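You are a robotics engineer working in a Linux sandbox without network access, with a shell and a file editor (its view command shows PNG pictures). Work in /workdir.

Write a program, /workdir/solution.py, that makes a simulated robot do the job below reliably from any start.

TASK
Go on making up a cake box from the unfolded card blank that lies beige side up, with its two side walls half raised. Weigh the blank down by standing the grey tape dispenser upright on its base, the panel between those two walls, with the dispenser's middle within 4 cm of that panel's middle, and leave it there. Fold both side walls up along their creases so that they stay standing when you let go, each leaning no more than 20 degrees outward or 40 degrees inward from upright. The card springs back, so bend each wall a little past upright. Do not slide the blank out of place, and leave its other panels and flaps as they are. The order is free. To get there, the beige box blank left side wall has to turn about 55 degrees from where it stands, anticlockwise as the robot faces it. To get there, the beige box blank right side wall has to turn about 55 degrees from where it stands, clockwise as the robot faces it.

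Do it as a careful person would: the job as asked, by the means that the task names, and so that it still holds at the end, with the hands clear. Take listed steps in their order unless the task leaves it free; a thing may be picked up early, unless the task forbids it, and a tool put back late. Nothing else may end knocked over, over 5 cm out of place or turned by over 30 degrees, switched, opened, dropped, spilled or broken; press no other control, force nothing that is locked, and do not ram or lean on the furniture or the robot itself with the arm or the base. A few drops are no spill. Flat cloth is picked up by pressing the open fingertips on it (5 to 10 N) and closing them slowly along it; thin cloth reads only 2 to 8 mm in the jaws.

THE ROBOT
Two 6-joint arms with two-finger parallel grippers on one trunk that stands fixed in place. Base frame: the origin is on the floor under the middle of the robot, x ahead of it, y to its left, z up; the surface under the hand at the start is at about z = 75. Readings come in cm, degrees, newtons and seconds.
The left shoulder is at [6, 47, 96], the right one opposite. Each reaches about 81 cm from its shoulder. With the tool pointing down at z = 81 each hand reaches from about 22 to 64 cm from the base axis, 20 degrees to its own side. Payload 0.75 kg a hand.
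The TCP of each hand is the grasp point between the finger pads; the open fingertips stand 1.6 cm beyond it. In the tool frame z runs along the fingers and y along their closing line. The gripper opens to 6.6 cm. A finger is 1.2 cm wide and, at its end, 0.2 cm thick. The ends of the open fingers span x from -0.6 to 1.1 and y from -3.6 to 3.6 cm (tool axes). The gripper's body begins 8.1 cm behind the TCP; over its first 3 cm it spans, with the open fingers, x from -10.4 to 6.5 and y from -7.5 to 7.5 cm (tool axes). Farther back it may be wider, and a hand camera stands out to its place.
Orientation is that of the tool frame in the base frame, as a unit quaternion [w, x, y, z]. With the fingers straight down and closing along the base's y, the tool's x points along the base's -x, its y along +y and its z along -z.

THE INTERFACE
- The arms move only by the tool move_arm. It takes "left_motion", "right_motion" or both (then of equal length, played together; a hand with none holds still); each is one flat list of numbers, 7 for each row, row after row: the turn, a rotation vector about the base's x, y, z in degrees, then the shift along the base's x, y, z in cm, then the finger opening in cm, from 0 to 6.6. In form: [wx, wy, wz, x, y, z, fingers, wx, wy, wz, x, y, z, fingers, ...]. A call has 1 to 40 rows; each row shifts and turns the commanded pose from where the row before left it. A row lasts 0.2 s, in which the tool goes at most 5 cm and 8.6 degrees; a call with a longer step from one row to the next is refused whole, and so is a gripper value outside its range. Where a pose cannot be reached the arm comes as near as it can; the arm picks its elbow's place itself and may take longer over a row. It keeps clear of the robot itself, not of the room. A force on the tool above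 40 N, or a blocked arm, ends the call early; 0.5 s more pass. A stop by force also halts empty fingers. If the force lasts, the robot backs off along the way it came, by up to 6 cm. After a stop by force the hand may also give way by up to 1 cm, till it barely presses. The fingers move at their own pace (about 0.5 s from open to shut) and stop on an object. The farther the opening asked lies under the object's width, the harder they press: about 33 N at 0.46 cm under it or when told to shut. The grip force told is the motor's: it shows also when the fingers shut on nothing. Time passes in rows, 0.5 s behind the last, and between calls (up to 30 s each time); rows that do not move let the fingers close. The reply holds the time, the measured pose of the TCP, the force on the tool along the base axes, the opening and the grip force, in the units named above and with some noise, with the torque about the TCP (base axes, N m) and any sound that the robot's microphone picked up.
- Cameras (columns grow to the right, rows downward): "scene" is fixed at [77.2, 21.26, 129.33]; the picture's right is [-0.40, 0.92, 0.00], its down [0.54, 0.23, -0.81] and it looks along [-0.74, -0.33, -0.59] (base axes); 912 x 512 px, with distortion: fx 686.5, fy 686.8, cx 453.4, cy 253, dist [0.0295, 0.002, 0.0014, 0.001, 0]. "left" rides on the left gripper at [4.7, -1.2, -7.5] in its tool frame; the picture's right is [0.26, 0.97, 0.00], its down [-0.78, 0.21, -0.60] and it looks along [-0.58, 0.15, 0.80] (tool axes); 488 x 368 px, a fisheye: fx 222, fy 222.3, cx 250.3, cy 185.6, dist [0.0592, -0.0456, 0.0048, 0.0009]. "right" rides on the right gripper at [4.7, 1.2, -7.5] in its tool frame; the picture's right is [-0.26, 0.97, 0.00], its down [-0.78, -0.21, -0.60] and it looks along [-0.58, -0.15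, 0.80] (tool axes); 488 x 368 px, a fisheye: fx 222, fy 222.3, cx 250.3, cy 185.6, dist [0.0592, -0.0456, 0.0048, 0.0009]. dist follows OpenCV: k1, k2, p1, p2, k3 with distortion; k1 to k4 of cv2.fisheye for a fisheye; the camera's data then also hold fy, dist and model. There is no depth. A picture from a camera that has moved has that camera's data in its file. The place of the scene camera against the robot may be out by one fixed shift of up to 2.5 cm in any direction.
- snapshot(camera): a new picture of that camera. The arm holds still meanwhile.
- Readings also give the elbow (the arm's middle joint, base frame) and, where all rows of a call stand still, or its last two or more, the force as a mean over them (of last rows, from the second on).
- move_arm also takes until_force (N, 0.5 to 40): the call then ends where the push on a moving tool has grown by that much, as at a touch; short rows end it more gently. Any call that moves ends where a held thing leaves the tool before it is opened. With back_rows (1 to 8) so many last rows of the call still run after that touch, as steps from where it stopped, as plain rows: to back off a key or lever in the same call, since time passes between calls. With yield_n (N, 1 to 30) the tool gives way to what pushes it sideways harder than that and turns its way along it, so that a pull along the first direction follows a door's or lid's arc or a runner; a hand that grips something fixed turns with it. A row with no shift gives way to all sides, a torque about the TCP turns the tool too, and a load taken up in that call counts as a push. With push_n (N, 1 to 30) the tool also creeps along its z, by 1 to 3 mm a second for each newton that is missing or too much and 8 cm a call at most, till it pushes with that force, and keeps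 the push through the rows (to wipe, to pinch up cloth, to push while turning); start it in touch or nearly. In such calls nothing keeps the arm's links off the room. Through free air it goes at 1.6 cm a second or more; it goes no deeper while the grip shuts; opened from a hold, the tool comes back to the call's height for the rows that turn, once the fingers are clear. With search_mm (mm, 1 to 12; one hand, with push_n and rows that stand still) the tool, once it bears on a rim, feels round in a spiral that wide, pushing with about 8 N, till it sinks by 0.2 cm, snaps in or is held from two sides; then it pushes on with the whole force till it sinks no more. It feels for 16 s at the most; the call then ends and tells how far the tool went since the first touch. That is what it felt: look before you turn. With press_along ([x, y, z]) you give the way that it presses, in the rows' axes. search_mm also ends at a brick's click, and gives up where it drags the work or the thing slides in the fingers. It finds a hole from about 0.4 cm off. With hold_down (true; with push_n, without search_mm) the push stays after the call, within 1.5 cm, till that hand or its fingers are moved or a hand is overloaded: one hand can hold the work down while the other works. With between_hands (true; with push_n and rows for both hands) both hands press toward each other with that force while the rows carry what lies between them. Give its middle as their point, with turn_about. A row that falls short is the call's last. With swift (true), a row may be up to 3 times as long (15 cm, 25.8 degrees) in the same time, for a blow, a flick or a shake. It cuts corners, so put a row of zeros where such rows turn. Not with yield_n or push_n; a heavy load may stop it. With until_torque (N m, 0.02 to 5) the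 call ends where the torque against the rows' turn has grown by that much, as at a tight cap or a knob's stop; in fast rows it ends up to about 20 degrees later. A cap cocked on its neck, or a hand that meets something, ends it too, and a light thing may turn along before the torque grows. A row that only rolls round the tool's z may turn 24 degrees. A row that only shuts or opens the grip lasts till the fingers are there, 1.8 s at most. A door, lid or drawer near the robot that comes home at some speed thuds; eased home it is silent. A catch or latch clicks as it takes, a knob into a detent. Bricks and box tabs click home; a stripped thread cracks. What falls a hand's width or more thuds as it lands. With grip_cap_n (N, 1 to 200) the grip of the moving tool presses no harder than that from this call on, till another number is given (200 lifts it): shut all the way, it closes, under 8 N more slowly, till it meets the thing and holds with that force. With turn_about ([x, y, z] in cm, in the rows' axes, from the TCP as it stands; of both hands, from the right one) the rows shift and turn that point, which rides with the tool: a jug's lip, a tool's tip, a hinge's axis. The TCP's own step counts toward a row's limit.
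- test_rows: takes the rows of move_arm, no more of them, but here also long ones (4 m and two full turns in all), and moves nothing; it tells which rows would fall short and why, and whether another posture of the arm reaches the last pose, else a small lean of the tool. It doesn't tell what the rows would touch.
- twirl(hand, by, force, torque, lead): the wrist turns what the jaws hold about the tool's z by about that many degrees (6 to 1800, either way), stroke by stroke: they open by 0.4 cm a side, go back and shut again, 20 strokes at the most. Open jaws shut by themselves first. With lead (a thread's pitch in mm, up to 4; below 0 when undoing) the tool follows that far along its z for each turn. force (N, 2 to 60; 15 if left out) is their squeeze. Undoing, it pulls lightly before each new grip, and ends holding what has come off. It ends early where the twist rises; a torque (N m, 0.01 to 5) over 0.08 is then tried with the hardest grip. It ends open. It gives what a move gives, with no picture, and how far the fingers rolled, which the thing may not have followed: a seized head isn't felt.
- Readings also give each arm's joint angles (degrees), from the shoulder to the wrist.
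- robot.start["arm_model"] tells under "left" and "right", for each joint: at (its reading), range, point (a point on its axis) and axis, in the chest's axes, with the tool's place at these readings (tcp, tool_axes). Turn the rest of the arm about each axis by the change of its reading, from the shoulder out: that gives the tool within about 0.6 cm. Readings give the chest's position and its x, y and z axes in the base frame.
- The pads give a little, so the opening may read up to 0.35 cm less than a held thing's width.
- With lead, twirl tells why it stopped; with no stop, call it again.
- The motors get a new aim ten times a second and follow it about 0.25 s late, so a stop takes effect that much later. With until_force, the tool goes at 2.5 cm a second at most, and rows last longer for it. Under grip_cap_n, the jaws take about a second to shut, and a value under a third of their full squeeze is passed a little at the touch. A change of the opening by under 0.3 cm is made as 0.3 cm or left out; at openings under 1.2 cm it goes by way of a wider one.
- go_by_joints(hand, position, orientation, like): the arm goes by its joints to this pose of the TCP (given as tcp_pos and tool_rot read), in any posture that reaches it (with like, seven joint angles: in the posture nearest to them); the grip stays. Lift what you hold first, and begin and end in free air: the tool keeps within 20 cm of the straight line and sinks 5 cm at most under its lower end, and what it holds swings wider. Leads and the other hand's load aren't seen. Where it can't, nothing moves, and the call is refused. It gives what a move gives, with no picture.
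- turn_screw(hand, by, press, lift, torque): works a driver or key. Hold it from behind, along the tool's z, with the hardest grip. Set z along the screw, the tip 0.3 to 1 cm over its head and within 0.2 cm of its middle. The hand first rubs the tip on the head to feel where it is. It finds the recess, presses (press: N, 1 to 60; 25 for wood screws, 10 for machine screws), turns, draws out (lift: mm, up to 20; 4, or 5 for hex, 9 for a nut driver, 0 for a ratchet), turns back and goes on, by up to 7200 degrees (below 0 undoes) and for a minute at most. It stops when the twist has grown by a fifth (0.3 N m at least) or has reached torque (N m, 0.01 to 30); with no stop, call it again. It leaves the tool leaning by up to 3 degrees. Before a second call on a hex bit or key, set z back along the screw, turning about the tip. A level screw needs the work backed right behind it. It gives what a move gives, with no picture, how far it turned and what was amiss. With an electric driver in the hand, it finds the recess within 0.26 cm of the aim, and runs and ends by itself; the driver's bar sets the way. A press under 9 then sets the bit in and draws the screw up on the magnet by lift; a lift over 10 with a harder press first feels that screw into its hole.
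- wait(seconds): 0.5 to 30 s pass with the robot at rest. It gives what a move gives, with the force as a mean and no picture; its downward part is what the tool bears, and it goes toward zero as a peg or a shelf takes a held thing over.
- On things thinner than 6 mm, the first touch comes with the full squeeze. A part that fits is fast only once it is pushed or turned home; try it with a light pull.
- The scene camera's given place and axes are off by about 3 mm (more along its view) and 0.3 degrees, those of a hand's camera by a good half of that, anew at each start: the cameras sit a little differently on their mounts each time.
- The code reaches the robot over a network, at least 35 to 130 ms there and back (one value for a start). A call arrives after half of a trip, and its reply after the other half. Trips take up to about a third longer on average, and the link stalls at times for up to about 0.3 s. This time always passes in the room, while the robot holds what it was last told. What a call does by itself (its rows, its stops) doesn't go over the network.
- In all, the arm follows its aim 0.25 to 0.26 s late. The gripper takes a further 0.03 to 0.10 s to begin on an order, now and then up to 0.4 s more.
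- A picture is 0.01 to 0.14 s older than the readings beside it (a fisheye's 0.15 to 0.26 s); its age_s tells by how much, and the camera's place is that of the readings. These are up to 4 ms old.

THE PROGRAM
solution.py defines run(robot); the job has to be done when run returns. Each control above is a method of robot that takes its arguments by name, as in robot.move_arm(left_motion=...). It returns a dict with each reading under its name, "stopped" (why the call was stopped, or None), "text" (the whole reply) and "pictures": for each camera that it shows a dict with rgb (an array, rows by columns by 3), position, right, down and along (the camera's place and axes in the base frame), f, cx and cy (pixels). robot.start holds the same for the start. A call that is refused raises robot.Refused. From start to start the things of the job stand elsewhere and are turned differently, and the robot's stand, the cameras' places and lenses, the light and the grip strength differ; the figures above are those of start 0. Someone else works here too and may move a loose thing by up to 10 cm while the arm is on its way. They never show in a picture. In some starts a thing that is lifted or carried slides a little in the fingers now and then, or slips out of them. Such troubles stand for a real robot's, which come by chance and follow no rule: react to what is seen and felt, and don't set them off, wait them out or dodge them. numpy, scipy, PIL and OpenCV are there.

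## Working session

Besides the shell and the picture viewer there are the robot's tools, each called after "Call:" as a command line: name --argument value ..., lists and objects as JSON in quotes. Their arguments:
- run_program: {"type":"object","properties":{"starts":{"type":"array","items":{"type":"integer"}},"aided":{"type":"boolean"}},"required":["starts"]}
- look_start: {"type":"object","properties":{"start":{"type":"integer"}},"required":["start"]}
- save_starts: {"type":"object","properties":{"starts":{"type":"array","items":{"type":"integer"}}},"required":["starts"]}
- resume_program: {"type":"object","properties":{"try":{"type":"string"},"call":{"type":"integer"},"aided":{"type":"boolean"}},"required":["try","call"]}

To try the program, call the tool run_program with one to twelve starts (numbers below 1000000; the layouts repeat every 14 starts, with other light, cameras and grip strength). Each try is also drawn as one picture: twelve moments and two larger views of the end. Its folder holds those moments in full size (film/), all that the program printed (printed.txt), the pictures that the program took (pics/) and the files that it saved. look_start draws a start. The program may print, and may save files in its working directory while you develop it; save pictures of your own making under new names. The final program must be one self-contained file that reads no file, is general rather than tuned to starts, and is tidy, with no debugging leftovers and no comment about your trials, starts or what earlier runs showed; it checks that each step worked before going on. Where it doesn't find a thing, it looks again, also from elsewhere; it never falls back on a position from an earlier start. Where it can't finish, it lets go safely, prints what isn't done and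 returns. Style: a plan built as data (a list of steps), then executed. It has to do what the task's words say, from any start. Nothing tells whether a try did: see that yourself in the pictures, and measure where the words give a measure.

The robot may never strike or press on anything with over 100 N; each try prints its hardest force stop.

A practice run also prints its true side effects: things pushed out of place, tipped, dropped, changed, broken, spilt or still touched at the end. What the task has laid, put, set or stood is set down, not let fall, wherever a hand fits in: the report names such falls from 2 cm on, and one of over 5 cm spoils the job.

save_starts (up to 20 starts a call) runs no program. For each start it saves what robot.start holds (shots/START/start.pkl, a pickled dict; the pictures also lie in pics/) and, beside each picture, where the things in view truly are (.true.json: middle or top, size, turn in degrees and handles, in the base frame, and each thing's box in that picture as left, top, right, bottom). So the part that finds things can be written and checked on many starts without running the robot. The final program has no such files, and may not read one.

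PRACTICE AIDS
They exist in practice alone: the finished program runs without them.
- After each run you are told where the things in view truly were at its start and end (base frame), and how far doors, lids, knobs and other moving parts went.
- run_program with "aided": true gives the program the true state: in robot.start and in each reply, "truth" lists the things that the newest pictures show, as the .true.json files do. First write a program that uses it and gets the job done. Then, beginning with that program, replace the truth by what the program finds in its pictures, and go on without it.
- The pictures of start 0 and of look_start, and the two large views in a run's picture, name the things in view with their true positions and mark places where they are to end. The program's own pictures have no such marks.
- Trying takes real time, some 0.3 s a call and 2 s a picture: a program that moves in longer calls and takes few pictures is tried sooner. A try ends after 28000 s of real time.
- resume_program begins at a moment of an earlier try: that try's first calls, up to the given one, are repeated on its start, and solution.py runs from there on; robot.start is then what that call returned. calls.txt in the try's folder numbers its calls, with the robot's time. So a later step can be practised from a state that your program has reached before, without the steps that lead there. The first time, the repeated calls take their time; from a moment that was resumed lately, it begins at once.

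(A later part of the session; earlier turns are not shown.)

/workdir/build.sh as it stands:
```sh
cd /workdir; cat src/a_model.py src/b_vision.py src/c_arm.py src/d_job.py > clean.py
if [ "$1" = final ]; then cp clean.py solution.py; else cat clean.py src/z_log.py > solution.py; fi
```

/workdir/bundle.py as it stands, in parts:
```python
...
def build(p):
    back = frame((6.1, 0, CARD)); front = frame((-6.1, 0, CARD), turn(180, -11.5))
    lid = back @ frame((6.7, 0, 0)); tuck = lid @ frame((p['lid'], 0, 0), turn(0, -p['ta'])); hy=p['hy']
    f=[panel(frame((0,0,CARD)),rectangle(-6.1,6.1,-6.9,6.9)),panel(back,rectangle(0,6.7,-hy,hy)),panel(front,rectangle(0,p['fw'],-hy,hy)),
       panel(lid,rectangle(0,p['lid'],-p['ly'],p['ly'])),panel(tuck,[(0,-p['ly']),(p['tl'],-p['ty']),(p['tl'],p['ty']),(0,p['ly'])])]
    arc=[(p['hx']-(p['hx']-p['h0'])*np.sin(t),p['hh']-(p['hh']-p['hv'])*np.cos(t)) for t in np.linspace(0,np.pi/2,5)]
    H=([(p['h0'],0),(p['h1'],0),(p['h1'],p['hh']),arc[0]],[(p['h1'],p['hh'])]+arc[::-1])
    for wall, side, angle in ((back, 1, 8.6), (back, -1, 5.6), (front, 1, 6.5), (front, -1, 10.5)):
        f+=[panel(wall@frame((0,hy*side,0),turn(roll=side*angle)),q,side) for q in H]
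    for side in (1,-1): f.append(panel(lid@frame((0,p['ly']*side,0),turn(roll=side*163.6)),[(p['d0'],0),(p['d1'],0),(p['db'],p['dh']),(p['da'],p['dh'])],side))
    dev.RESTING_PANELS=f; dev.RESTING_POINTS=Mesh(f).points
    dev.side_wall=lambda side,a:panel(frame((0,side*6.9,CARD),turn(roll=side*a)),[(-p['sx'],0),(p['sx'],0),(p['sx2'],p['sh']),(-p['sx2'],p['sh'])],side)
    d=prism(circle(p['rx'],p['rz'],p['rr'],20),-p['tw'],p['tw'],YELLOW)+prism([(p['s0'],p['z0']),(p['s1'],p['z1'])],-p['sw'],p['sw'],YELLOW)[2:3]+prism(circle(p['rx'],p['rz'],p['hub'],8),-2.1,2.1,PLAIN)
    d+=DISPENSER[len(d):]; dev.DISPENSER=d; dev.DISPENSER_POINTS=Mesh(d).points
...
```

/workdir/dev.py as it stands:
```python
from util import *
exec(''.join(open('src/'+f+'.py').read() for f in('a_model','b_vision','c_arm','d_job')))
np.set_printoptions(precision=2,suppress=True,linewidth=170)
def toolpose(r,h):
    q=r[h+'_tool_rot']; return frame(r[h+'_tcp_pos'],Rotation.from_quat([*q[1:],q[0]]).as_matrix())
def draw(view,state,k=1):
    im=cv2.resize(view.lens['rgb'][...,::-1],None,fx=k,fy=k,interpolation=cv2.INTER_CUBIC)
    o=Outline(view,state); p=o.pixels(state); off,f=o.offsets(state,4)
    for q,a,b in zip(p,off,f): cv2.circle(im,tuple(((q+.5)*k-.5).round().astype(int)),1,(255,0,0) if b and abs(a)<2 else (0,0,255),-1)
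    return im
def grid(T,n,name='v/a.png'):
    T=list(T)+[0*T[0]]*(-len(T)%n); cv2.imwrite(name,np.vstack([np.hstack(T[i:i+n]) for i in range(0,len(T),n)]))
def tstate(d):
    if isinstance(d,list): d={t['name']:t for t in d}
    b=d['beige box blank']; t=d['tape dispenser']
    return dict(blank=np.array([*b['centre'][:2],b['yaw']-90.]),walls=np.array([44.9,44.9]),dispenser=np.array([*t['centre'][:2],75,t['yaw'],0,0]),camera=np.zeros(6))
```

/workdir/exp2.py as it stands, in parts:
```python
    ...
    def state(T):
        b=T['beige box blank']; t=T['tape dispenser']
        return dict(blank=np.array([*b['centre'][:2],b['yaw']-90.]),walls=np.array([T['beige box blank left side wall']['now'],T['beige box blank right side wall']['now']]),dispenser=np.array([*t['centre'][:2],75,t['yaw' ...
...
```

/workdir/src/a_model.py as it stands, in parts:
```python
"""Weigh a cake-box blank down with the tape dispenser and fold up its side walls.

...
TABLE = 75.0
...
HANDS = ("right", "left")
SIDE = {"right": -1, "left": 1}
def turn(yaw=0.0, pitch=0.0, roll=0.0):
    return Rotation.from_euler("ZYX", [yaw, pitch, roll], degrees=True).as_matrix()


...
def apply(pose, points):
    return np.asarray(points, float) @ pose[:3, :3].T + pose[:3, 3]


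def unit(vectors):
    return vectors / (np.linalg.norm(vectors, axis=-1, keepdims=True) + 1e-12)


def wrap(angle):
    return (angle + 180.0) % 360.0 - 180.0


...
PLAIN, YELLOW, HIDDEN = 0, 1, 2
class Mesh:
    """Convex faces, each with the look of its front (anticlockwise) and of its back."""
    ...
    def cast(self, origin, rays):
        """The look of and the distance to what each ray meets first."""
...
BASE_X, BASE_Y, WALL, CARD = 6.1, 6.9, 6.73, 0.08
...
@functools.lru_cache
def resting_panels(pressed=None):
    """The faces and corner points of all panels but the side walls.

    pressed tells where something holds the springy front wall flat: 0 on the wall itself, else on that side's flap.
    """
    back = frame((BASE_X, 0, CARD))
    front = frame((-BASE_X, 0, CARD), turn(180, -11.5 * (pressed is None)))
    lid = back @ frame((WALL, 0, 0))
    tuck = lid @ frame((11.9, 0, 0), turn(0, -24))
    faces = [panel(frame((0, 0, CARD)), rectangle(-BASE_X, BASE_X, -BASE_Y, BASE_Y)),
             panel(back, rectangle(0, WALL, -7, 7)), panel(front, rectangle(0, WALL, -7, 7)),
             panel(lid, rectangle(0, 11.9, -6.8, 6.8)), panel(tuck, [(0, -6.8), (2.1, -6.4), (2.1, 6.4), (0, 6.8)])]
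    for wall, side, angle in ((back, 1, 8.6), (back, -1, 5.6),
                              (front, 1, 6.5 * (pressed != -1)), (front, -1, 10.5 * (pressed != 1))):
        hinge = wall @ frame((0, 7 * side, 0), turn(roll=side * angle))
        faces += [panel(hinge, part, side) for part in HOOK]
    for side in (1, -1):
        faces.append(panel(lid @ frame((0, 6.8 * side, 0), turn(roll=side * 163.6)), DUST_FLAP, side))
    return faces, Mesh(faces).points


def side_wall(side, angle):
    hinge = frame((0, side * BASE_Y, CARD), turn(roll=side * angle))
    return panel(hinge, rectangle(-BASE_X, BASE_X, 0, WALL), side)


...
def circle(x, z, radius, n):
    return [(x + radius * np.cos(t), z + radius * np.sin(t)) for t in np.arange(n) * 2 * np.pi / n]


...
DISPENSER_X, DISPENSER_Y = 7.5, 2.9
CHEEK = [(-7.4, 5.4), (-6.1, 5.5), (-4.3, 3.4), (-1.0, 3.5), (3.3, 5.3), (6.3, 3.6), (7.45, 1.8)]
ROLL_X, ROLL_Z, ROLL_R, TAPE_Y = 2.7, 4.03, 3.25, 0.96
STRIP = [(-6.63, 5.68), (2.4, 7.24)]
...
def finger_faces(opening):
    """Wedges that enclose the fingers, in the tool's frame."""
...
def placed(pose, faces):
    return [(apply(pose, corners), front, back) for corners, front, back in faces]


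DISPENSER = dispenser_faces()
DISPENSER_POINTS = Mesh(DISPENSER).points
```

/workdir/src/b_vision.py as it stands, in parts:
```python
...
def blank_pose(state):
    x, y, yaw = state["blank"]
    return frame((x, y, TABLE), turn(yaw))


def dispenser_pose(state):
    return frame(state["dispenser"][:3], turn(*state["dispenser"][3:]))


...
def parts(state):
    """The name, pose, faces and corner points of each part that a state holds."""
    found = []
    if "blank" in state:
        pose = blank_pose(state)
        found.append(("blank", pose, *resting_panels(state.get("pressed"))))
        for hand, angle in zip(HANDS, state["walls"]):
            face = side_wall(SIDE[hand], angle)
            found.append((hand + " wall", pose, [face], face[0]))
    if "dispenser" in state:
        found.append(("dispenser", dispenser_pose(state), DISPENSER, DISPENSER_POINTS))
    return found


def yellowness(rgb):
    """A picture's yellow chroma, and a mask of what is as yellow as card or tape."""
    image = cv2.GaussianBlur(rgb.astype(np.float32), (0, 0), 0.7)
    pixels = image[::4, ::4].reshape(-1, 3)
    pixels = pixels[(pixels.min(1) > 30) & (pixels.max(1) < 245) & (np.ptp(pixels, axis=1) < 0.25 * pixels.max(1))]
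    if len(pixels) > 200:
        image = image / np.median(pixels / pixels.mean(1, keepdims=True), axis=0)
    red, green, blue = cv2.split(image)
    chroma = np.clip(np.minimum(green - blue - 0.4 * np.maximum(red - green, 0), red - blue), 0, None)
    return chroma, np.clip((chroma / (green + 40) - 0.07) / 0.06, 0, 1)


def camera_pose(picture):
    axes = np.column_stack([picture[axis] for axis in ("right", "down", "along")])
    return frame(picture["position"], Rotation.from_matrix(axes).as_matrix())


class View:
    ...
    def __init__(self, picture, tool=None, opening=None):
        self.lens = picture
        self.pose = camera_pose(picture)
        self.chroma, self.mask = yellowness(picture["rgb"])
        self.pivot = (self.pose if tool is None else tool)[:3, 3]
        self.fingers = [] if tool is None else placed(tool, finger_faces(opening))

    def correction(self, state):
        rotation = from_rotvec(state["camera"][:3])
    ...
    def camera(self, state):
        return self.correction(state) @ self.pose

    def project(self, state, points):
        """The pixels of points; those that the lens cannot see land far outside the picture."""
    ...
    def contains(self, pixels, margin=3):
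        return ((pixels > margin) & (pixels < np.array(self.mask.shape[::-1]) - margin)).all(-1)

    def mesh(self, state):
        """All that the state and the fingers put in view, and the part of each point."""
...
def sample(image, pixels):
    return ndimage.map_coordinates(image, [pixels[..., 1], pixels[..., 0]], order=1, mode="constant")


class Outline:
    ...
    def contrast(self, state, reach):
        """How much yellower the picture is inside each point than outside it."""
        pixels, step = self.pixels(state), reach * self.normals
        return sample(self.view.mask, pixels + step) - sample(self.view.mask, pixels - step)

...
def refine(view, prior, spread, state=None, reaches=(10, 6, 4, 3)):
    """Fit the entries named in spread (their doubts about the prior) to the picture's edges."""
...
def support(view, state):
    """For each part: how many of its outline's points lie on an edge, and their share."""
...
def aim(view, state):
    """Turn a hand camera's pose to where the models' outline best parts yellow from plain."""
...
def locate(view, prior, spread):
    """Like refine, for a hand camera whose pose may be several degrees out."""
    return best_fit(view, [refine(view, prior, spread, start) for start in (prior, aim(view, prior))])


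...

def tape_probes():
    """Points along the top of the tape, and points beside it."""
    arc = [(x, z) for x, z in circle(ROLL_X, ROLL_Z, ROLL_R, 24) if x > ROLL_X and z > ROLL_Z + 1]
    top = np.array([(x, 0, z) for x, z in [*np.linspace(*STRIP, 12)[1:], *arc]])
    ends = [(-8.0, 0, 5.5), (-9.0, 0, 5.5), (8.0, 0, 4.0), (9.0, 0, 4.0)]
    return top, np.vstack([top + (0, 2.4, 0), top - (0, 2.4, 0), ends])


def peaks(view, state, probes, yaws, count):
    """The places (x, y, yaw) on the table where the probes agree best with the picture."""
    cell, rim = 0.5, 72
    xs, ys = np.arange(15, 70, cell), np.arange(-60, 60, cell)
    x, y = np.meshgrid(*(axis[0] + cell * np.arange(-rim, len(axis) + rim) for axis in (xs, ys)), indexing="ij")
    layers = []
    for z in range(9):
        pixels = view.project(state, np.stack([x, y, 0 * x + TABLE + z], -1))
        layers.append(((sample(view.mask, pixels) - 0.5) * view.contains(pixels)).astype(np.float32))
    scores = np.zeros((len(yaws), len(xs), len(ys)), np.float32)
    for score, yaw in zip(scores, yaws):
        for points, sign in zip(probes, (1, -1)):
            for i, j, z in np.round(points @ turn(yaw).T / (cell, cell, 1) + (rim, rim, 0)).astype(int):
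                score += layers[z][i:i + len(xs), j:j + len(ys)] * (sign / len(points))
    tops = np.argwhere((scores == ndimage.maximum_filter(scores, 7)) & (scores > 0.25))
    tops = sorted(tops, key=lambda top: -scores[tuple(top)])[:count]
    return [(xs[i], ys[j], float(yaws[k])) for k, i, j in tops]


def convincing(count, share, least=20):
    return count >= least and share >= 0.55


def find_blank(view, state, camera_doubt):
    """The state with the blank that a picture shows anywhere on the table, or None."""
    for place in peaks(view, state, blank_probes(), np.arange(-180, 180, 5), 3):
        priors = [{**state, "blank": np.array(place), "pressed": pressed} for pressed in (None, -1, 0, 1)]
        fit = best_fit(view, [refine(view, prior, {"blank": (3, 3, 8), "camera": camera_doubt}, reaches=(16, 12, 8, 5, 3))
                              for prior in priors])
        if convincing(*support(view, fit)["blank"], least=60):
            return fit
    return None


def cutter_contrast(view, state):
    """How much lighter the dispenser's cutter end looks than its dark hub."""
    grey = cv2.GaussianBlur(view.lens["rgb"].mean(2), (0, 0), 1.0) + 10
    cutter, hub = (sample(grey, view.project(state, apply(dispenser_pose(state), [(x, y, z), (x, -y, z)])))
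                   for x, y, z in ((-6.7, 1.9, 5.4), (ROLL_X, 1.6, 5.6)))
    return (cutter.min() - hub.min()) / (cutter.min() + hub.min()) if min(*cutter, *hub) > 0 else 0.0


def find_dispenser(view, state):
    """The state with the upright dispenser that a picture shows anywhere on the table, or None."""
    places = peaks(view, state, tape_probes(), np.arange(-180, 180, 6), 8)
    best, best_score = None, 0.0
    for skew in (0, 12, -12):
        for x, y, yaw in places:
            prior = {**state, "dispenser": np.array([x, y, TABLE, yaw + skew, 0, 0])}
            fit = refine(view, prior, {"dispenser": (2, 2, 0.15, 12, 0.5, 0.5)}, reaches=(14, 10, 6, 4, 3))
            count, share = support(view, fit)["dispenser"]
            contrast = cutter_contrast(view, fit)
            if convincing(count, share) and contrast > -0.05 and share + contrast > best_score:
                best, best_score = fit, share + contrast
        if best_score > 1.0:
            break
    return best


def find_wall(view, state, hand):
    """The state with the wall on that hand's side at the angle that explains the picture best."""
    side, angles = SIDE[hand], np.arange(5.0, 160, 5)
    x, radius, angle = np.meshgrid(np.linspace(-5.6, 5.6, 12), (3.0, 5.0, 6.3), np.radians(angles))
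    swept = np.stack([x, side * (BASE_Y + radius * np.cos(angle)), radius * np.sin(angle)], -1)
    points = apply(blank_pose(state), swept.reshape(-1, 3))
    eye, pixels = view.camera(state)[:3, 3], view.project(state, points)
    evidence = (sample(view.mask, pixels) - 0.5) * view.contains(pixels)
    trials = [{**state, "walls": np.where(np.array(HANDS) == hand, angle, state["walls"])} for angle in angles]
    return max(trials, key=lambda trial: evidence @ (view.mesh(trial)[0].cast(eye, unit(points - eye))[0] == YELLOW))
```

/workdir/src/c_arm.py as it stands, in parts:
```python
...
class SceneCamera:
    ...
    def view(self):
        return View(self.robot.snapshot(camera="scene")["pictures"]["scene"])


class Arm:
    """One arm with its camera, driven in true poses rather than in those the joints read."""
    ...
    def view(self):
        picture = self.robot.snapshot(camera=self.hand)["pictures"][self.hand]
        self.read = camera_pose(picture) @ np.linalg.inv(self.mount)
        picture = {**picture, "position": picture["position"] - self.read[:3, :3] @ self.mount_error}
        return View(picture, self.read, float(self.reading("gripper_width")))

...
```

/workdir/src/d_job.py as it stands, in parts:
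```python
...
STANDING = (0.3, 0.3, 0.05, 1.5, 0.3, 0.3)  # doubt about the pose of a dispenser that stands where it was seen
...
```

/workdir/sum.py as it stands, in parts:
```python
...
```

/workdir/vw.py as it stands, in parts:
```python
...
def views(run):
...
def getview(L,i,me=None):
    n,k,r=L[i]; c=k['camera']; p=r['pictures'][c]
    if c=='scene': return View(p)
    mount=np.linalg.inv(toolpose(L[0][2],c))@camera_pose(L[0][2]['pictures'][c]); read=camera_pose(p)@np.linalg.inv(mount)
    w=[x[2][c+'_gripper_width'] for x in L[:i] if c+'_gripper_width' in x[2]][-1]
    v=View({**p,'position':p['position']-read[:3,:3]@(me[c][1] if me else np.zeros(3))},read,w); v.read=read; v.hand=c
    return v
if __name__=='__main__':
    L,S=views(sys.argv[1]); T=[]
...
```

```bash
cd /workdir; cat > t20.py <<'E'
from vw import *
L,S=views('010_start8'); T=[]
for i,w in ((80,[94.5,44.9]),(83,[94.5,44.9]),(92,[94.5,95.9])):
    st,me,_,_=[p for n,k,p in S if n==i and k=='look'][0]
    v=getview(L,i,me); pr={**st,'camera':me[v.hand][0],'walls':np.array(w)}
    fit=locate(v,pr,{'camera':Arm.doubt,'dispenser':STANDING}); print(support(v,fit))
    T.append(draw(v,fit,2)[50:600,200:800])
    f2=refine(v,fit,{'camera':Arm.doubt,'walls':(8,8)},reaches=(6,4,3)); print(f2['walls'],[find_wall(v,fit,h)['walls'] for h in HANDS])
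grid(T,3)
E
python3 t20.py
```

```text
{'blank': (123, np.float64(0.984)), 'right wall': (6, np.float64(1.0)), 'left wall': (40, np.float64(1.0)), 'dispenser': (66, np.float64(0.9041095890410958))}
[98.42 44.86] [array([105. ,  44.9]), array([94.5, 45. ])]
{'blank': (92, np.float64(0.9583333333333334)), 'right wall': (37, np.float64(0.9736842105263158)), 'left wall': (21, np.float64(1.0)), 'dispenser': (58, np.float64(0.6666666666666666))}
[92.83 44.31] [array([95. , 44.9]), array([94.5, 45. ])]
{'blank': (131, np.float64(0.9776119402985075)), 'right wall': (34, np.float64(0.9444444444444444)), 'left wall': (12, np.float64(1.0)), 'dispenser': (51, np.float64(0.85))}
[ 93.19 101.08] [array([95. , 95.9]), array([ 94.5, 100. ])]
```

View /workdir/v/a.png

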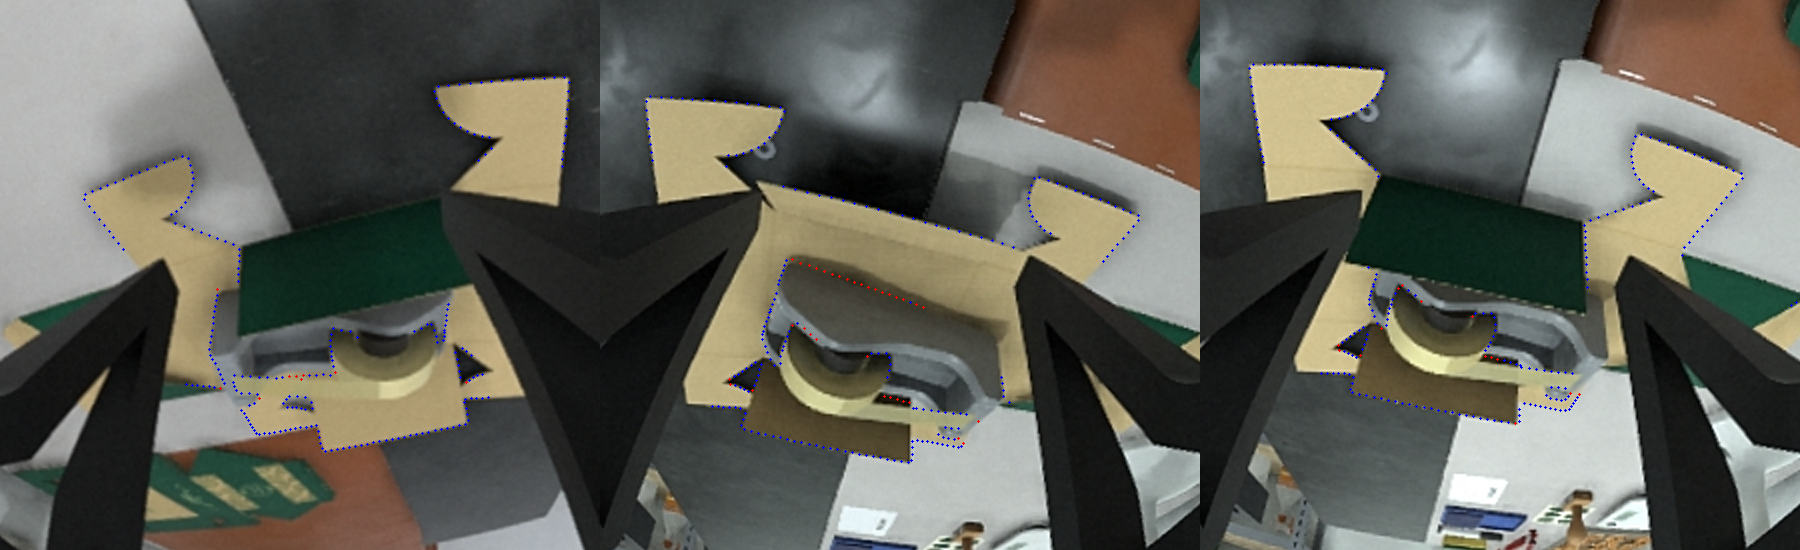

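```bash
cd /workdir; cp -r src src_v010; python3 - <<'E'
import re
p='src/a_model.py'; s=open(p).read()
s=s.replace('''def resting_panels(pressed=None):
    """The faces and corner points of all panels but the side walls.

    pressed tells where something holds the springy front wall flat: 0 on the wall itself, else on that side's flap.
    """''','''def resting_panels(pressed=False):
    """The faces and corner points of all panels but the side walls; pressed lays the springy front wall flat."""''')
s=s.replace("turn(180, -11.5 * (pressed is None))","turn(180, 0 if pressed else -11.5)")
s=s.replace('''((back, 1, 8.6), (back, -1, 5.6),
                              (front, 1, 6.5 * (pressed != -1)), (front, -1, 10.5 * (pressed != 1))):''','''((back, 1, 8.6), (back, -1, 5.6), (front, 1, 6.5), (front, -1, 10.5)):''')
s=s.replace('''DISPENSER_POINTS = Mesh(DISPENSER).points
''','''DISPENSER_POINTS = Mesh(DISPENSER).points
CHEEK_RIMS = np.array([(x, side * DISPENSER_Y, z) for side in (1, -1)
                       for x, z in np.linspace(CHEEK[:-1], CHEEK[1:], 5).reshape(-1, 2)])
''')
open(p,'w').write(s)

p='src/b_vision.py'; s=open(p).read()
a=s.index('def yellowness'); b=s.index('def camera_pose')
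s=s[:a]+'''def white_balanced(rgb):
    image = cv2.GaussianBlur(rgb.astype(np.float32), (0, 0), 0.7)
    pixels = image[::4, ::4].reshape(-1, 3)
    pixels = pixels[(pixels.min(1) > 30) & (pixels.max(1) < 245) & (np.ptp(pixels, axis=1) < 0.25 * pixels.max(1))]
    return image / np.median(pixels / pixels.mean(1, keepdims=True), axis=0) if len(pixels) > 200 else image


'''+s[b:]
s=s.replace('''        self.chroma, self.mask = yellowness(picture["rgb"])
''','''        image = white_balanced(picture["rgb"])
        red, green, blue = cv2.split(image)
        self.chroma = np.clip(np.minimum(green - blue - 0.4 * np.maximum(red - green, 0), red - blue), 0, None)
        self.yellow = np.clip((self.chroma / (green + 40) - 0.07) / 0.06, 0, 1)
        self.green = np.clip(((green - red) / (green + 20) - 0.1) / 0.15, 0, 1)
        self.coloured = np.clip((np.ptp(image, axis=2) / (image.max(2) + 20) - 0.15) / 0.15, 0, 1)
''')
s=s.replace('self.mask.shape','self.yellow.shape').replace('view.mask','view.yellow')
s=s.replace('state.get("pressed")','state.get("pressed", False)')
s=s.replace('for pressed in (None, -1, 0, 1)]','for pressed in (False, True)]')
a=s.index('def find_wall')
s=s[:a]+'''def find_wall(view, state, hand):
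    """The state with the wall on that hand's side at the angle that explains the picture best."""
    side, angles = SIDE[hand], np.arange(5.0, 160, 2.5)
    x, radius, angle = np.meshgrid(np.linspace(-5.6, 5.6, 10), (4.5, WALL), np.radians(angles + 1.25))
    swept = np.stack([x, side * (BASE_Y + radius * np.cos(angle)), radius * np.sin(angle)], -1)
    points = apply(blank_pose(state), swept.reshape(-1, 3))
    eye, pixels = view.camera(state)[:3, 3], view.project(state, points)
    yellow, green = ((sample(mask, pixels) - 0.5) * view.contains(pixels) for mask in (view.yellow, view.green))

    def with_angle(angle):
        return {**state, "walls": np.where(np.array(HANDS) == hand, angle, state["walls"])}

    def agreement(angle):
        look, distance = view.mesh(with_angle(angle))[0].cast(eye, unit(points - eye))
        own = Mesh(placed(blank_pose(state), [side_wall(side, angle)])).cast(eye, unit(points - eye))[1]
        return yellow @ (look == YELLOW) + green @ ((look == PLAIN) & (own < distance + 0.01))

    return with_angle(max(angles, key=agreement))


'''
open(p,'w').write(s)
E
sed -i "s/st,me,_,_=\[p for n,k,p in S if n==i and k=='look'\]\[0\]/&; st['pressed']=st.get('pressed') is not None/" t20.py; time python3 t20.py; cat t5.py; cat util.py
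```

```text
{'blank': (123, np.float64(0.984)), 'right wall': (6, np.float64(1.0)), 'left wall': (40, np.float64(1.0)), 'dispenser': (66, np.float64(0.9041095890410958))}
[98.42 44.86] [array([95. , 44.9]), array([94.5, 47.5])]
{'blank': (92, np.float64(0.9583333333333334)), 'right wall': (37, np.float64(0.9736842105263158)), 'left wall': (21, np.float64(1.0)), 'dispenser': (58, np.float64(0.6666666666666666))}
[92.83 44.31] [array([95. , 44.9]), array([94.5, 45. ])]
{'blank': (131, np.float64(0.9776119402985075)), 'right wall': (34, np.float64(0.9444444444444444)), 'left wall': (12, np.float64(1.0)), 'dispenser': (51, np.float64(0.85))}
[ 93.19 101.08] [array([95. , 95.9]), array([94.5, 95. ])]
import dev
from dev import *
import time
from scipy.optimize import minimize
for s in range(40):
    r=start(s); v=View(r['pictures']['scene']); tr=tstate(truth(s)); t=time.time()
    f=find_blank(v,dict(walls=np.array([45.,45]),camera=np.zeros(6)),[.3,.3,.3,.01,.01,1.5])
    if f is None: print(s,'NO BLANK'); continue
    g=find_dispenser(v,f); sh=f['blank']-tr['blank']
    fs=[finger_shift(View(r['pictures'][h]),toolpose(r,h)) for h in HANDS]
    if g is None: print(s,'NO DISP'); continue
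    e=g['dispenser']-tr['dispenser']
    print(s,sh,e[:2]-sh[:2],wrap(e[3]).round(1),np.array(support(v,g)['dispenser']),round(cutter_contrast(v,g),2),*fs,round(time.time()-t,1))
import json,glob,pickle,cv2,numpy as np
from sum import truth
def start(s): return pickle.load(open(f'shots/{s}/start.pkl','rb'))
def proj(c,P):
    P=np.asarray(P,float); d=P-np.asarray(c['position'])
    x,y,z=d@np.asarray(c['right']),d@np.asarray(c['down']),d@np.asarray(c['along'])
    k=c['dist']
    if c['model']=='fisheye':
        r=np.hypot(x,y)+1e-9; t=np.arctan2(r,z); td=t*(1+k[0]*t**2+k[1]*t**4+k[2]*t**6+k[3]*t**8)
        u,v=td*x/r,td*y/r
    else:
        x,y=x/z,y/z; r2=x*x+y*y; g=1+k[0]*r2+k[1]*r2**2+k[4]*r2**3
        u=x*g+2*k[2]*x*y+k[3]*(r2+2*x*x); v=y*g+k[2]*(r2+2*y*y)+2*k[3]*x*y
    return np.stack([c['f']*u+c['cx'],c['fy']*v+c['cy']],-1)
real	0m4.026s
user	0m5.975s
sys	0m1.722s
```

```bash
cd /workdir; python3 - <<'E'
p='src/b_vision.py'; s=open(p).read()
a=s.index('def tape_probes'); b=s.index('def peaks')
s=s[:a]+'''def tape_probes():
    """Two choices of points that look yellow and points that do not: for a plain and for any background."""
    arc = [(x, z) for x, z in circle(ROLL_X, ROLL_Z, ROLL_R, 24) if x > ROLL_X and z > ROLL_Z + 1]
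    top = np.array([(x, 0, z) for x, z in [*np.linspace(*STRIP, 12)[1:], *arc]])
    ends = [(-8.0, 0, 5.5), (-9.0, 0, 5.5), (8.0, 0, 4.0), (9.0, 0, 4.0)]
    beside = np.vstack([top + (0, 2.4, 0), top - (0, 2.4, 0), ends])
    body = np.vstack([CHEEK_RIMS[::2] * (0.95, 0.85, 1), CHEEK_RIMS[1::2] * (0.95, 0.85, 0.3)])
    return (top, beside), (top, body)


'''+s[b:]
a=s.index('def find_dispenser'); b=s.index('def find_wall')
s=s[:a]+'''def body_colour(view, state):
    """The share of the dispenser's grey body that looks coloured in the picture."""
    points = apply(dispenser_pose(state), np.vstack([CHEEK_RIMS * (0.95, 0.85, share) for share in (0.3, 0.6, 0.95)]))
    eye, pixels = view.camera(state)[:3, 3], view.project(state, points)
    seen = (view.mesh(state)[0].cast(eye, unit(points - eye))[0] == PLAIN) & view.contains(pixels)
    return sample(view.coloured, pixels[seen]).mean() if seen.any() else 1.0


def find_dispenser(view, state, last_place=None):
    """The state with the upright dispenser that a picture shows anywhere on the table, or None."""
    places = [] if last_place is None else [last_place]
    for probes in tape_probes():
        places += peaks(view, state, probes, np.arange(-180, 180, 6), 6)
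    best, best_score = None, 0.0
    for skew in (0, 12, -12):
        for x, y, yaw in places:
            prior = {**state, "dispenser": np.array([x, y, TABLE, yaw + skew, 0, 0])}
            if body_colour(view, prior) > 0.5:
                continue
            fit = refine(view, prior, {"dispenser": (2, 2, 0.15, 12, 0.5, 0.5)}, reaches=(14, 10, 6, 4, 3))
            count, share = support(view, fit)["dispenser"]
            contrast, colour = cutter_contrast(view, fit), body_colour(view, fit)
            if convincing(count, share) and contrast > -0.05 and colour < 0.3 and share + contrast - colour > best_score:
                best, best_score = fit, share + contrast - colour
        if best_score > 1.0:
            break
    return best


'''+s[b:]
open(p,'w').write(s)
E
cat > t21.py <<'E'
import os; os.environ['OMP_NUM_THREADS']='1'; os.environ['OPENBLAS_NUM_THREADS']='1'
from vw import *
from multiprocessing import Pool
import time
def items(run):
    L,S=views(run); out=[]
    for i,(n,k,r) in enumerate(L):
        if n!='snapshot': continue
        tr=[t for t in r.get('truth',[]) if t['name']=='tape dispenser']
        if tr and tr[0]['centre'][2]>78.9: continue
        c=[p for m,kk,p in S if m>=i and 'blank' in p[0]]
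        if not c: continue
        st,me,_,se=c[0]; st=dict(st); st['pressed']=st.get('pressed') not in (None,False)
        w=[x[2][h+'_gripper_width'] for h in HANDS for x in [y for y in L[:i] if h+'_gripper_width' in y[2]][-1:]]
        if min(w)<6.3: continue
        v=getview(L,i,me); st['camera']=se if k['camera']=='scene' else me[k['camera']][0]
        d=np.array([*tr[0]['centre'][:2],75,tr[0]['yaw'],0,0]) if tr else st['dispenser']
        out.append((run,i,k['camera'],v,st,d,bool(tr)))
    return out
def f(a):
    run,i,c,v,st,d,vis=a; t=time.time(); st={k:x for k,x in st.items() if k!='dispenser'}
    if c!='scene':
        fit=refine(v,st,{'camera':Arm.doubt},aim(v,st)); st=fit if convincing(*support(v,fit)['blank']) else st
    else: st=find_blank(v,st,SceneCamera.doubt) or st
    g=find_dispenser(v,st)
    if g is None: return f'{run} {i} {c} vis={vis} NONE'
    e=g['dispenser']-d; bad=np.linalg.norm(e[:2])>2.5 or abs(wrap(e[3]))>8
    return f"{run} {i} {c} {'BAD' if bad else 'ok'} {e[:2]} {wrap(e[3]):.0f} {np.array(support(v,g)['dispenser'])} {cutter_contrast(v,g):.2f} {body_colour(v,g):.2f} {time.time()-t:.1f}"
if __name__=='__main__':
    I=sum([items(r) for r in sys.argv[1:]],[]); R=Pool().map(f,I)
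    print(len(R),sum(' ok ' in r for r in R)); print('\n'.join(r for r in R if ' ok ' not in r or 'scene' in r)); open('v/t21.txt','w').write('\n'.join(R))
E
nproc; time python3 t21.py 009_start6 010_start3 010_start8 008_start7
```

```text
2
81 48
009_start6 1 scene ok [-0.14 -1.48] 0 [65.    0.93] 0.24 0.00 2.0
009_start6 4 left BAD [-0.02 -0.62] 168 [39.    0.76] 0.42 0.04 1.7
009_start6 8 right vis=True NONE
009_start6 9 right vis=True NONE
009_start6 13 right vis=True NONE
009_start6 15 scene ok [-0.14  0.03] -1 [64.    0.96] 0.38 0.00 2.0
009_start6 45 scene ok [-0.1   0.08] 0 [64.    0.94] 0.49 0.01 2.1
009_start6 73 scene ok [-0.1  0. ] -0 [65.    0.96] 0.49 0.01 2.1
009_start6 103 scene ok [-0.09  0.07] 0 [63.    0.93] 0.48 0.02 1.9
009_start6 131 scene ok [-0.09  0.12] -0 [64.    0.93] 0.45 0.02 1.9
010_start3 1 scene ok [-0.38  0.97] 1 [61.    0.92] 0.30 0.01 1.6
010_start3 4 left BAD [ 0.5  -0.57] 148 [31.    0.61] 0.31 0.03 4.6
010_start3 5 left BAD [ 0.58 -0.64] 149 [32.    0.63] 0.31 0.03 4.7
010_start3 8 right vis=True NONE
010_start3 9 right vis=True NONE
010_start3 44 scene vis=True NONE
010_start3 46 left BAD [ 38.65 -16.76] -32 [46.    0.92] 0.20 0.00 1.6
010_start3 48 scene vis=True NONE
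010_start3 50 left BAD [ 38.77 -17.25] -31 [46.    0.92] 0.16 0.00 1.6
010_start3 52 scene vis=True NONE
010_start3 54 left BAD [ 38.51 -16.42] -35 [26.    0.87] 0.19 0.00 1.6
010_start3 56 scene vis=True NONE
010_start3 58 left BAD [37.89 -5.68] -35 [24.    0.96] 0.09 0.00 3.1
010_start3 60 scene vis=True NONE
010_start3 62 left BAD [37.92 -6.24] -35 [23.    0.92] 0.13 0.00 3.0
010_start3 64 scene vis=True NONE
010_start3 66 left BAD [ 38.39 -10.59] -31 [42.    0.82] -0.03 0.00 4.6
010_start3 68 scene vis=True NONE
010_start3 70 left vis=True NONE
010_start8 1 scene ok [-0.98 -0.63] 0 [64.    0.91] 0.37 0.01 1.7
010_start8 8 right vis=True NONE
010_start8 9 right vis=True NONE
010_start8 73 right BAD [-0.06 -0.23] 19 [26.    0.65] 0.51 0.08 1.7
010_start8 80 right vis=True NONE
010_start8 85 left vis=True NONE
010_start8 92 left BAD [ 20.38 -34.75] 123 [33.    0.61] 0.00 0.01 2.9
010_start8 94 scene ok [-0.04  0.32] -1 [87.    0.92] 0.39 0.04 1.7
010_start8 95 scene ok [0.02 0.34] -1 [87.    0.92] 0.38 0.04 1.9
010_start8 97 right vis=True NONE
010_start8 99 right vis=True NONE
010_start8 103 right BAD [ 20.47 -38.46] 161 [26.    0.67] 0.08 0.18 2.7
008_start7 1 scene ok [1.05 0.49] 0 [57.    0.92] 0.46 0.01 1.9
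008_start7 4 left BAD [1.1 1. ] -178 [58.    0.78] 0.25 0.00 1.3
008_start7 5 left BAD [0.96 0.69] -179 [56.    0.82] 0.22 0.00 1.4
real	1m46.951s
user	2m29.231s
sys	0m44.694s
```

```bash
cd /workdir; cat > t22.py <<'E'
from t21 import *
T=[]
for spec in sys.argv[1:]:
    run,ids=spec.split(':'); ids=list(map(int,ids.split(',')))
    for run,i,c,v,st,d,vis in items(run):
        if i not in ids: continue
        st={k:x for k,x in st.items() if k!='dispenser'}
        if c!='scene':
            fit=refine(v,st,{'camera':Arm.doubt},aim(v,st)); st=fit if convincing(*support(v,fit)['blank']) else st
        g=find_dispenser(v,st) or st
        im=cv2.resize(draw(v,g),(488,368)); cv2.putText(im,run[4:]+' '+str(i),(5,20),0,.6,(0,255,255),2); T.append(im)
grid(T,3)
E
python3 t22.py 009_start6:4,8,13 010_start3:4,46 010_start8:92,97,99,103
```

```text
(no output)
```

View /workdir/v/a.png

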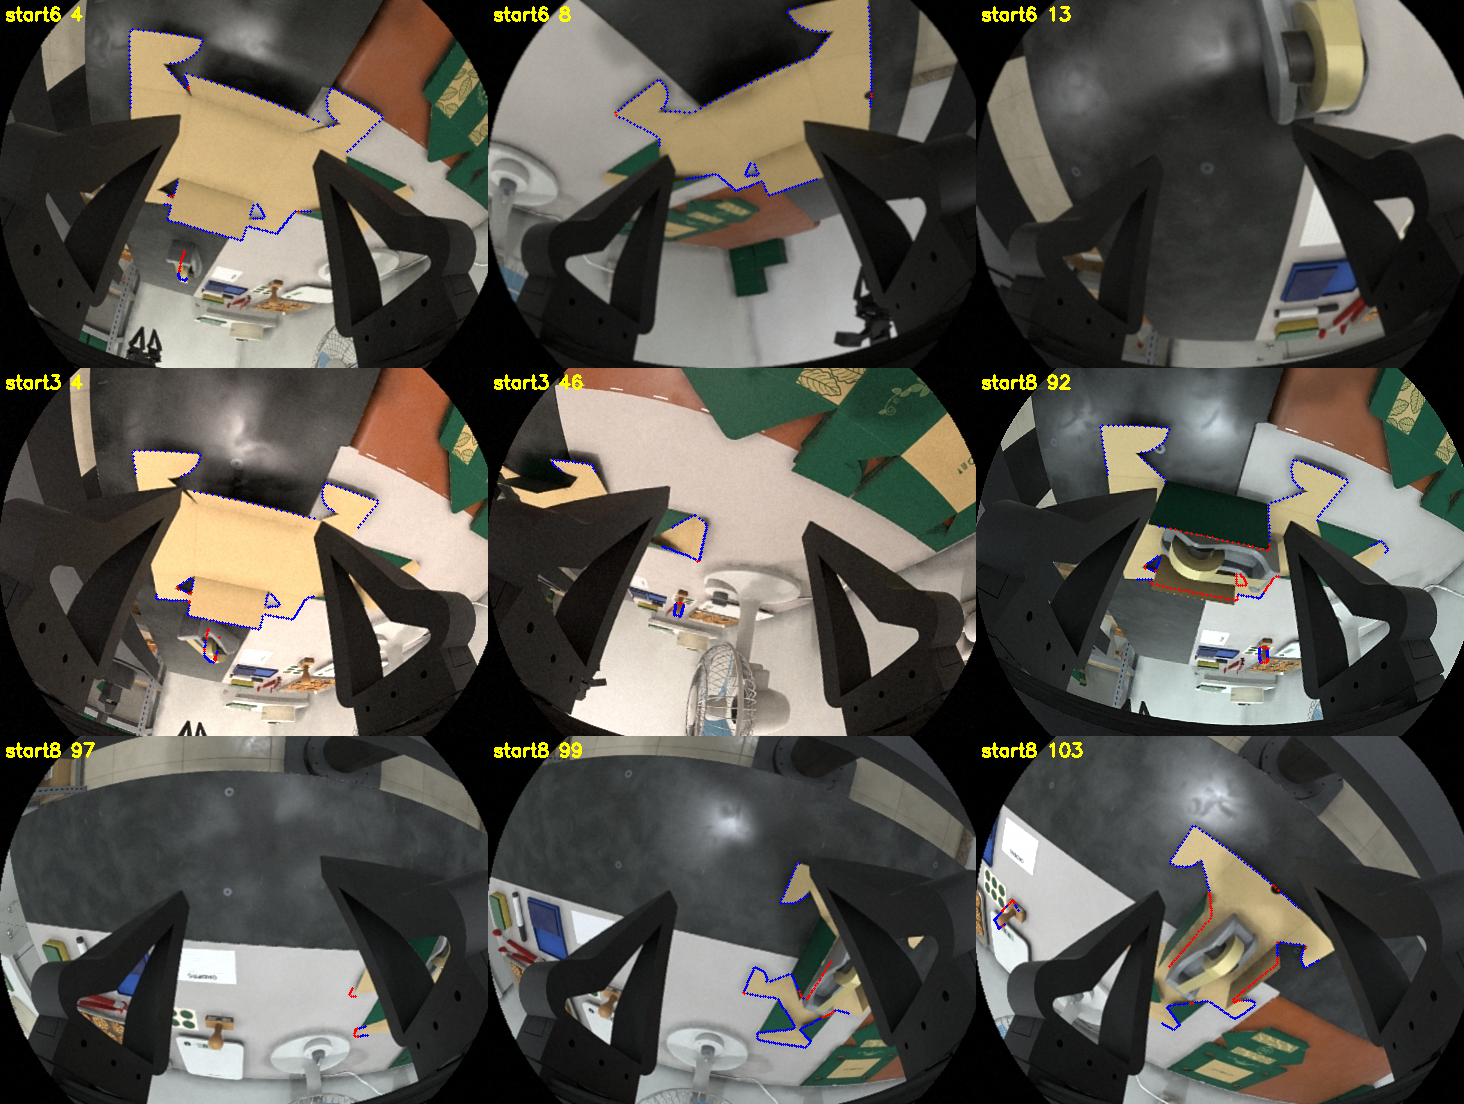

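```bash
cd /workdir; python3 - <<'E'
p='src/b_vision.py'; s=open(p).read()
s=s.replace('''        self.fingers = [] if tool is None else placed(tool, finger_faces(opening))
''','''        self.fingers = [] if tool is None else placed(tool, finger_faces(opening))
        self.range = np.inf if tool is None else 20.0  # how far from under the camera things show clearly enough
''')
s=s.replace('''    tops = np.argwhere((scores == ndimage.maximum_filter(scores, 7)) & (scores > 0.25))
''','''    scores *= np.hypot(xs[:, None] - view.pivot[0], ys - view.pivot[1]) < view.range
    tops = np.argwhere((scores == ndimage.maximum_filter(scores, 7)) & (scores > 0.25))
''')
s=s.replace("how far from under the camera things","how far round the pivot things")
open(p,'w').write(s)
E
cat > t23.py <<'E'
from t21 import *
for run,i,c,v,st,d,vis in items('010_start8'):
    if i not in (103,101,80,73): continue
    st={k:x for k,x in st.items() if k!='dispenser'}; st['walls']=np.array([95.,95 if i>90 else 45]) if i>75 else st['walls']
    st=refine(v,st,{'camera':Arm.doubt},aim(v,st)); print(i,d)
    for pr in tape_probes(): print(np.array(peaks(v,st,pr,np.arange(-180,180,6),6)).tolist())
    fit=refine(v,{**st,'dispenser':d},{"dispenser": (2, 2, 0.15, 12, 0.5, 0.5)}, reaches=(14, 10, 6, 4, 3))
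    print(fit['dispenser'],support(v,fit)['dispenser'],cutter_contrast(v,fit),body_colour(v,fit)); g=find_dispenser(v,st); print(g and g['dispenser'])
E
python3 t23.py
```

```text
73 [ 49.1   3.7  75.  169.    0.    0. ]
[[42.0, -3.0, -72.0], [53.0, 4.5, -108.0], [51.5, -13.0, -126.0], [43.0, -7.0, -72.0], [41.5, -3.0, 108.0], [42.0, -13.0, -60.0]]
[[53.0, 4.0, -108.0], [46.5, 3.0, -66.0], [46.0, 0.0, -12.0], [47.0, -1.0, -168.0], [42.0, -3.5, -72.0], [51.5, 1.5, -132.0]]
[ 49.3    4.09  75.08 166.84   0.08   0.12] (56, np.float64(0.8235294117647058)) 0.343970824198007 0.0023306047
[  49.04    3.47   75.04 -171.64    0.      0.06]
80 [ 49.1   3.7  75.  169.    0.    0. ]
[[55.0, -3.0, -126.0], [54.5, -5.5, 72.0], [55.0, -3.0, 54.0], [40.0, 4.5, -72.0], [40.0, 4.5, 108.0], [53.5, -10.0, 90.0]]
[[49.5, 3.5, 174.0], [49.5, 3.5, -180.0], [40.0, 5.5, -72.0], [40.5, 5.0, 108.0], [46.5, 2.0, 12.0], [46.5, 2.0, -162.0]]
[ 49.25   4.15  75.09 170.65  -0.16   0.05] (67, np.float64(0.8933333333333333)) 0.4984444553319318 0.35135606
None
101 [ 49.1   3.7  75.  169.    0.    0. ]
[[55.0, -6.5, 60.0], [55.0, -6.5, -108.0], [37.5, -5.0, -84.0], [37.5, -6.0, 108.0], [54.5, -5.5, -150.0], [38.5, -6.5, -114.0]]
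[[56.0, -7.0, -126.0], [55.5, -7.0, 54.0], [55.0, -6.0, 78.0], [39.5, -5.5, 84.0], [36.5, -5.5, 90.0], [36.5, -5.5, -90.0]]
[ 49.23   4.26  75.02 170.03  -0.03  -0.01] (64, np.float64(0.9846153846153847)) 0.4753201515423887 0.24615116
None
103 [ 49.1   3.7  75.  169.    0.    0. ]
[[49.5, -1.5, -180.0], [48.0, -1.5, -6.0], [49.0, -1.5, -6.0], [48.5, -1.5, 174.0], [42.0, -1.0, -174.0], [49.5, 3.5, -12.0]]
[[50.0, -1.0, -6.0], [49.5, -1.0, 174.0], [47.5, -1.0, -180.0], [49.5, 4.5, 168.0], [39.5, -0.5, -180.0], [50.0, 5.5, -174.0]]
[ 49.35   4.19  75.02 171.28   0.15   0.09] (82, np.float64(0.9213483146067416)) 0.42250691120304434 0.017056936
[ 49.35   4.19  75.01 171.26   0.16   0.08]
```

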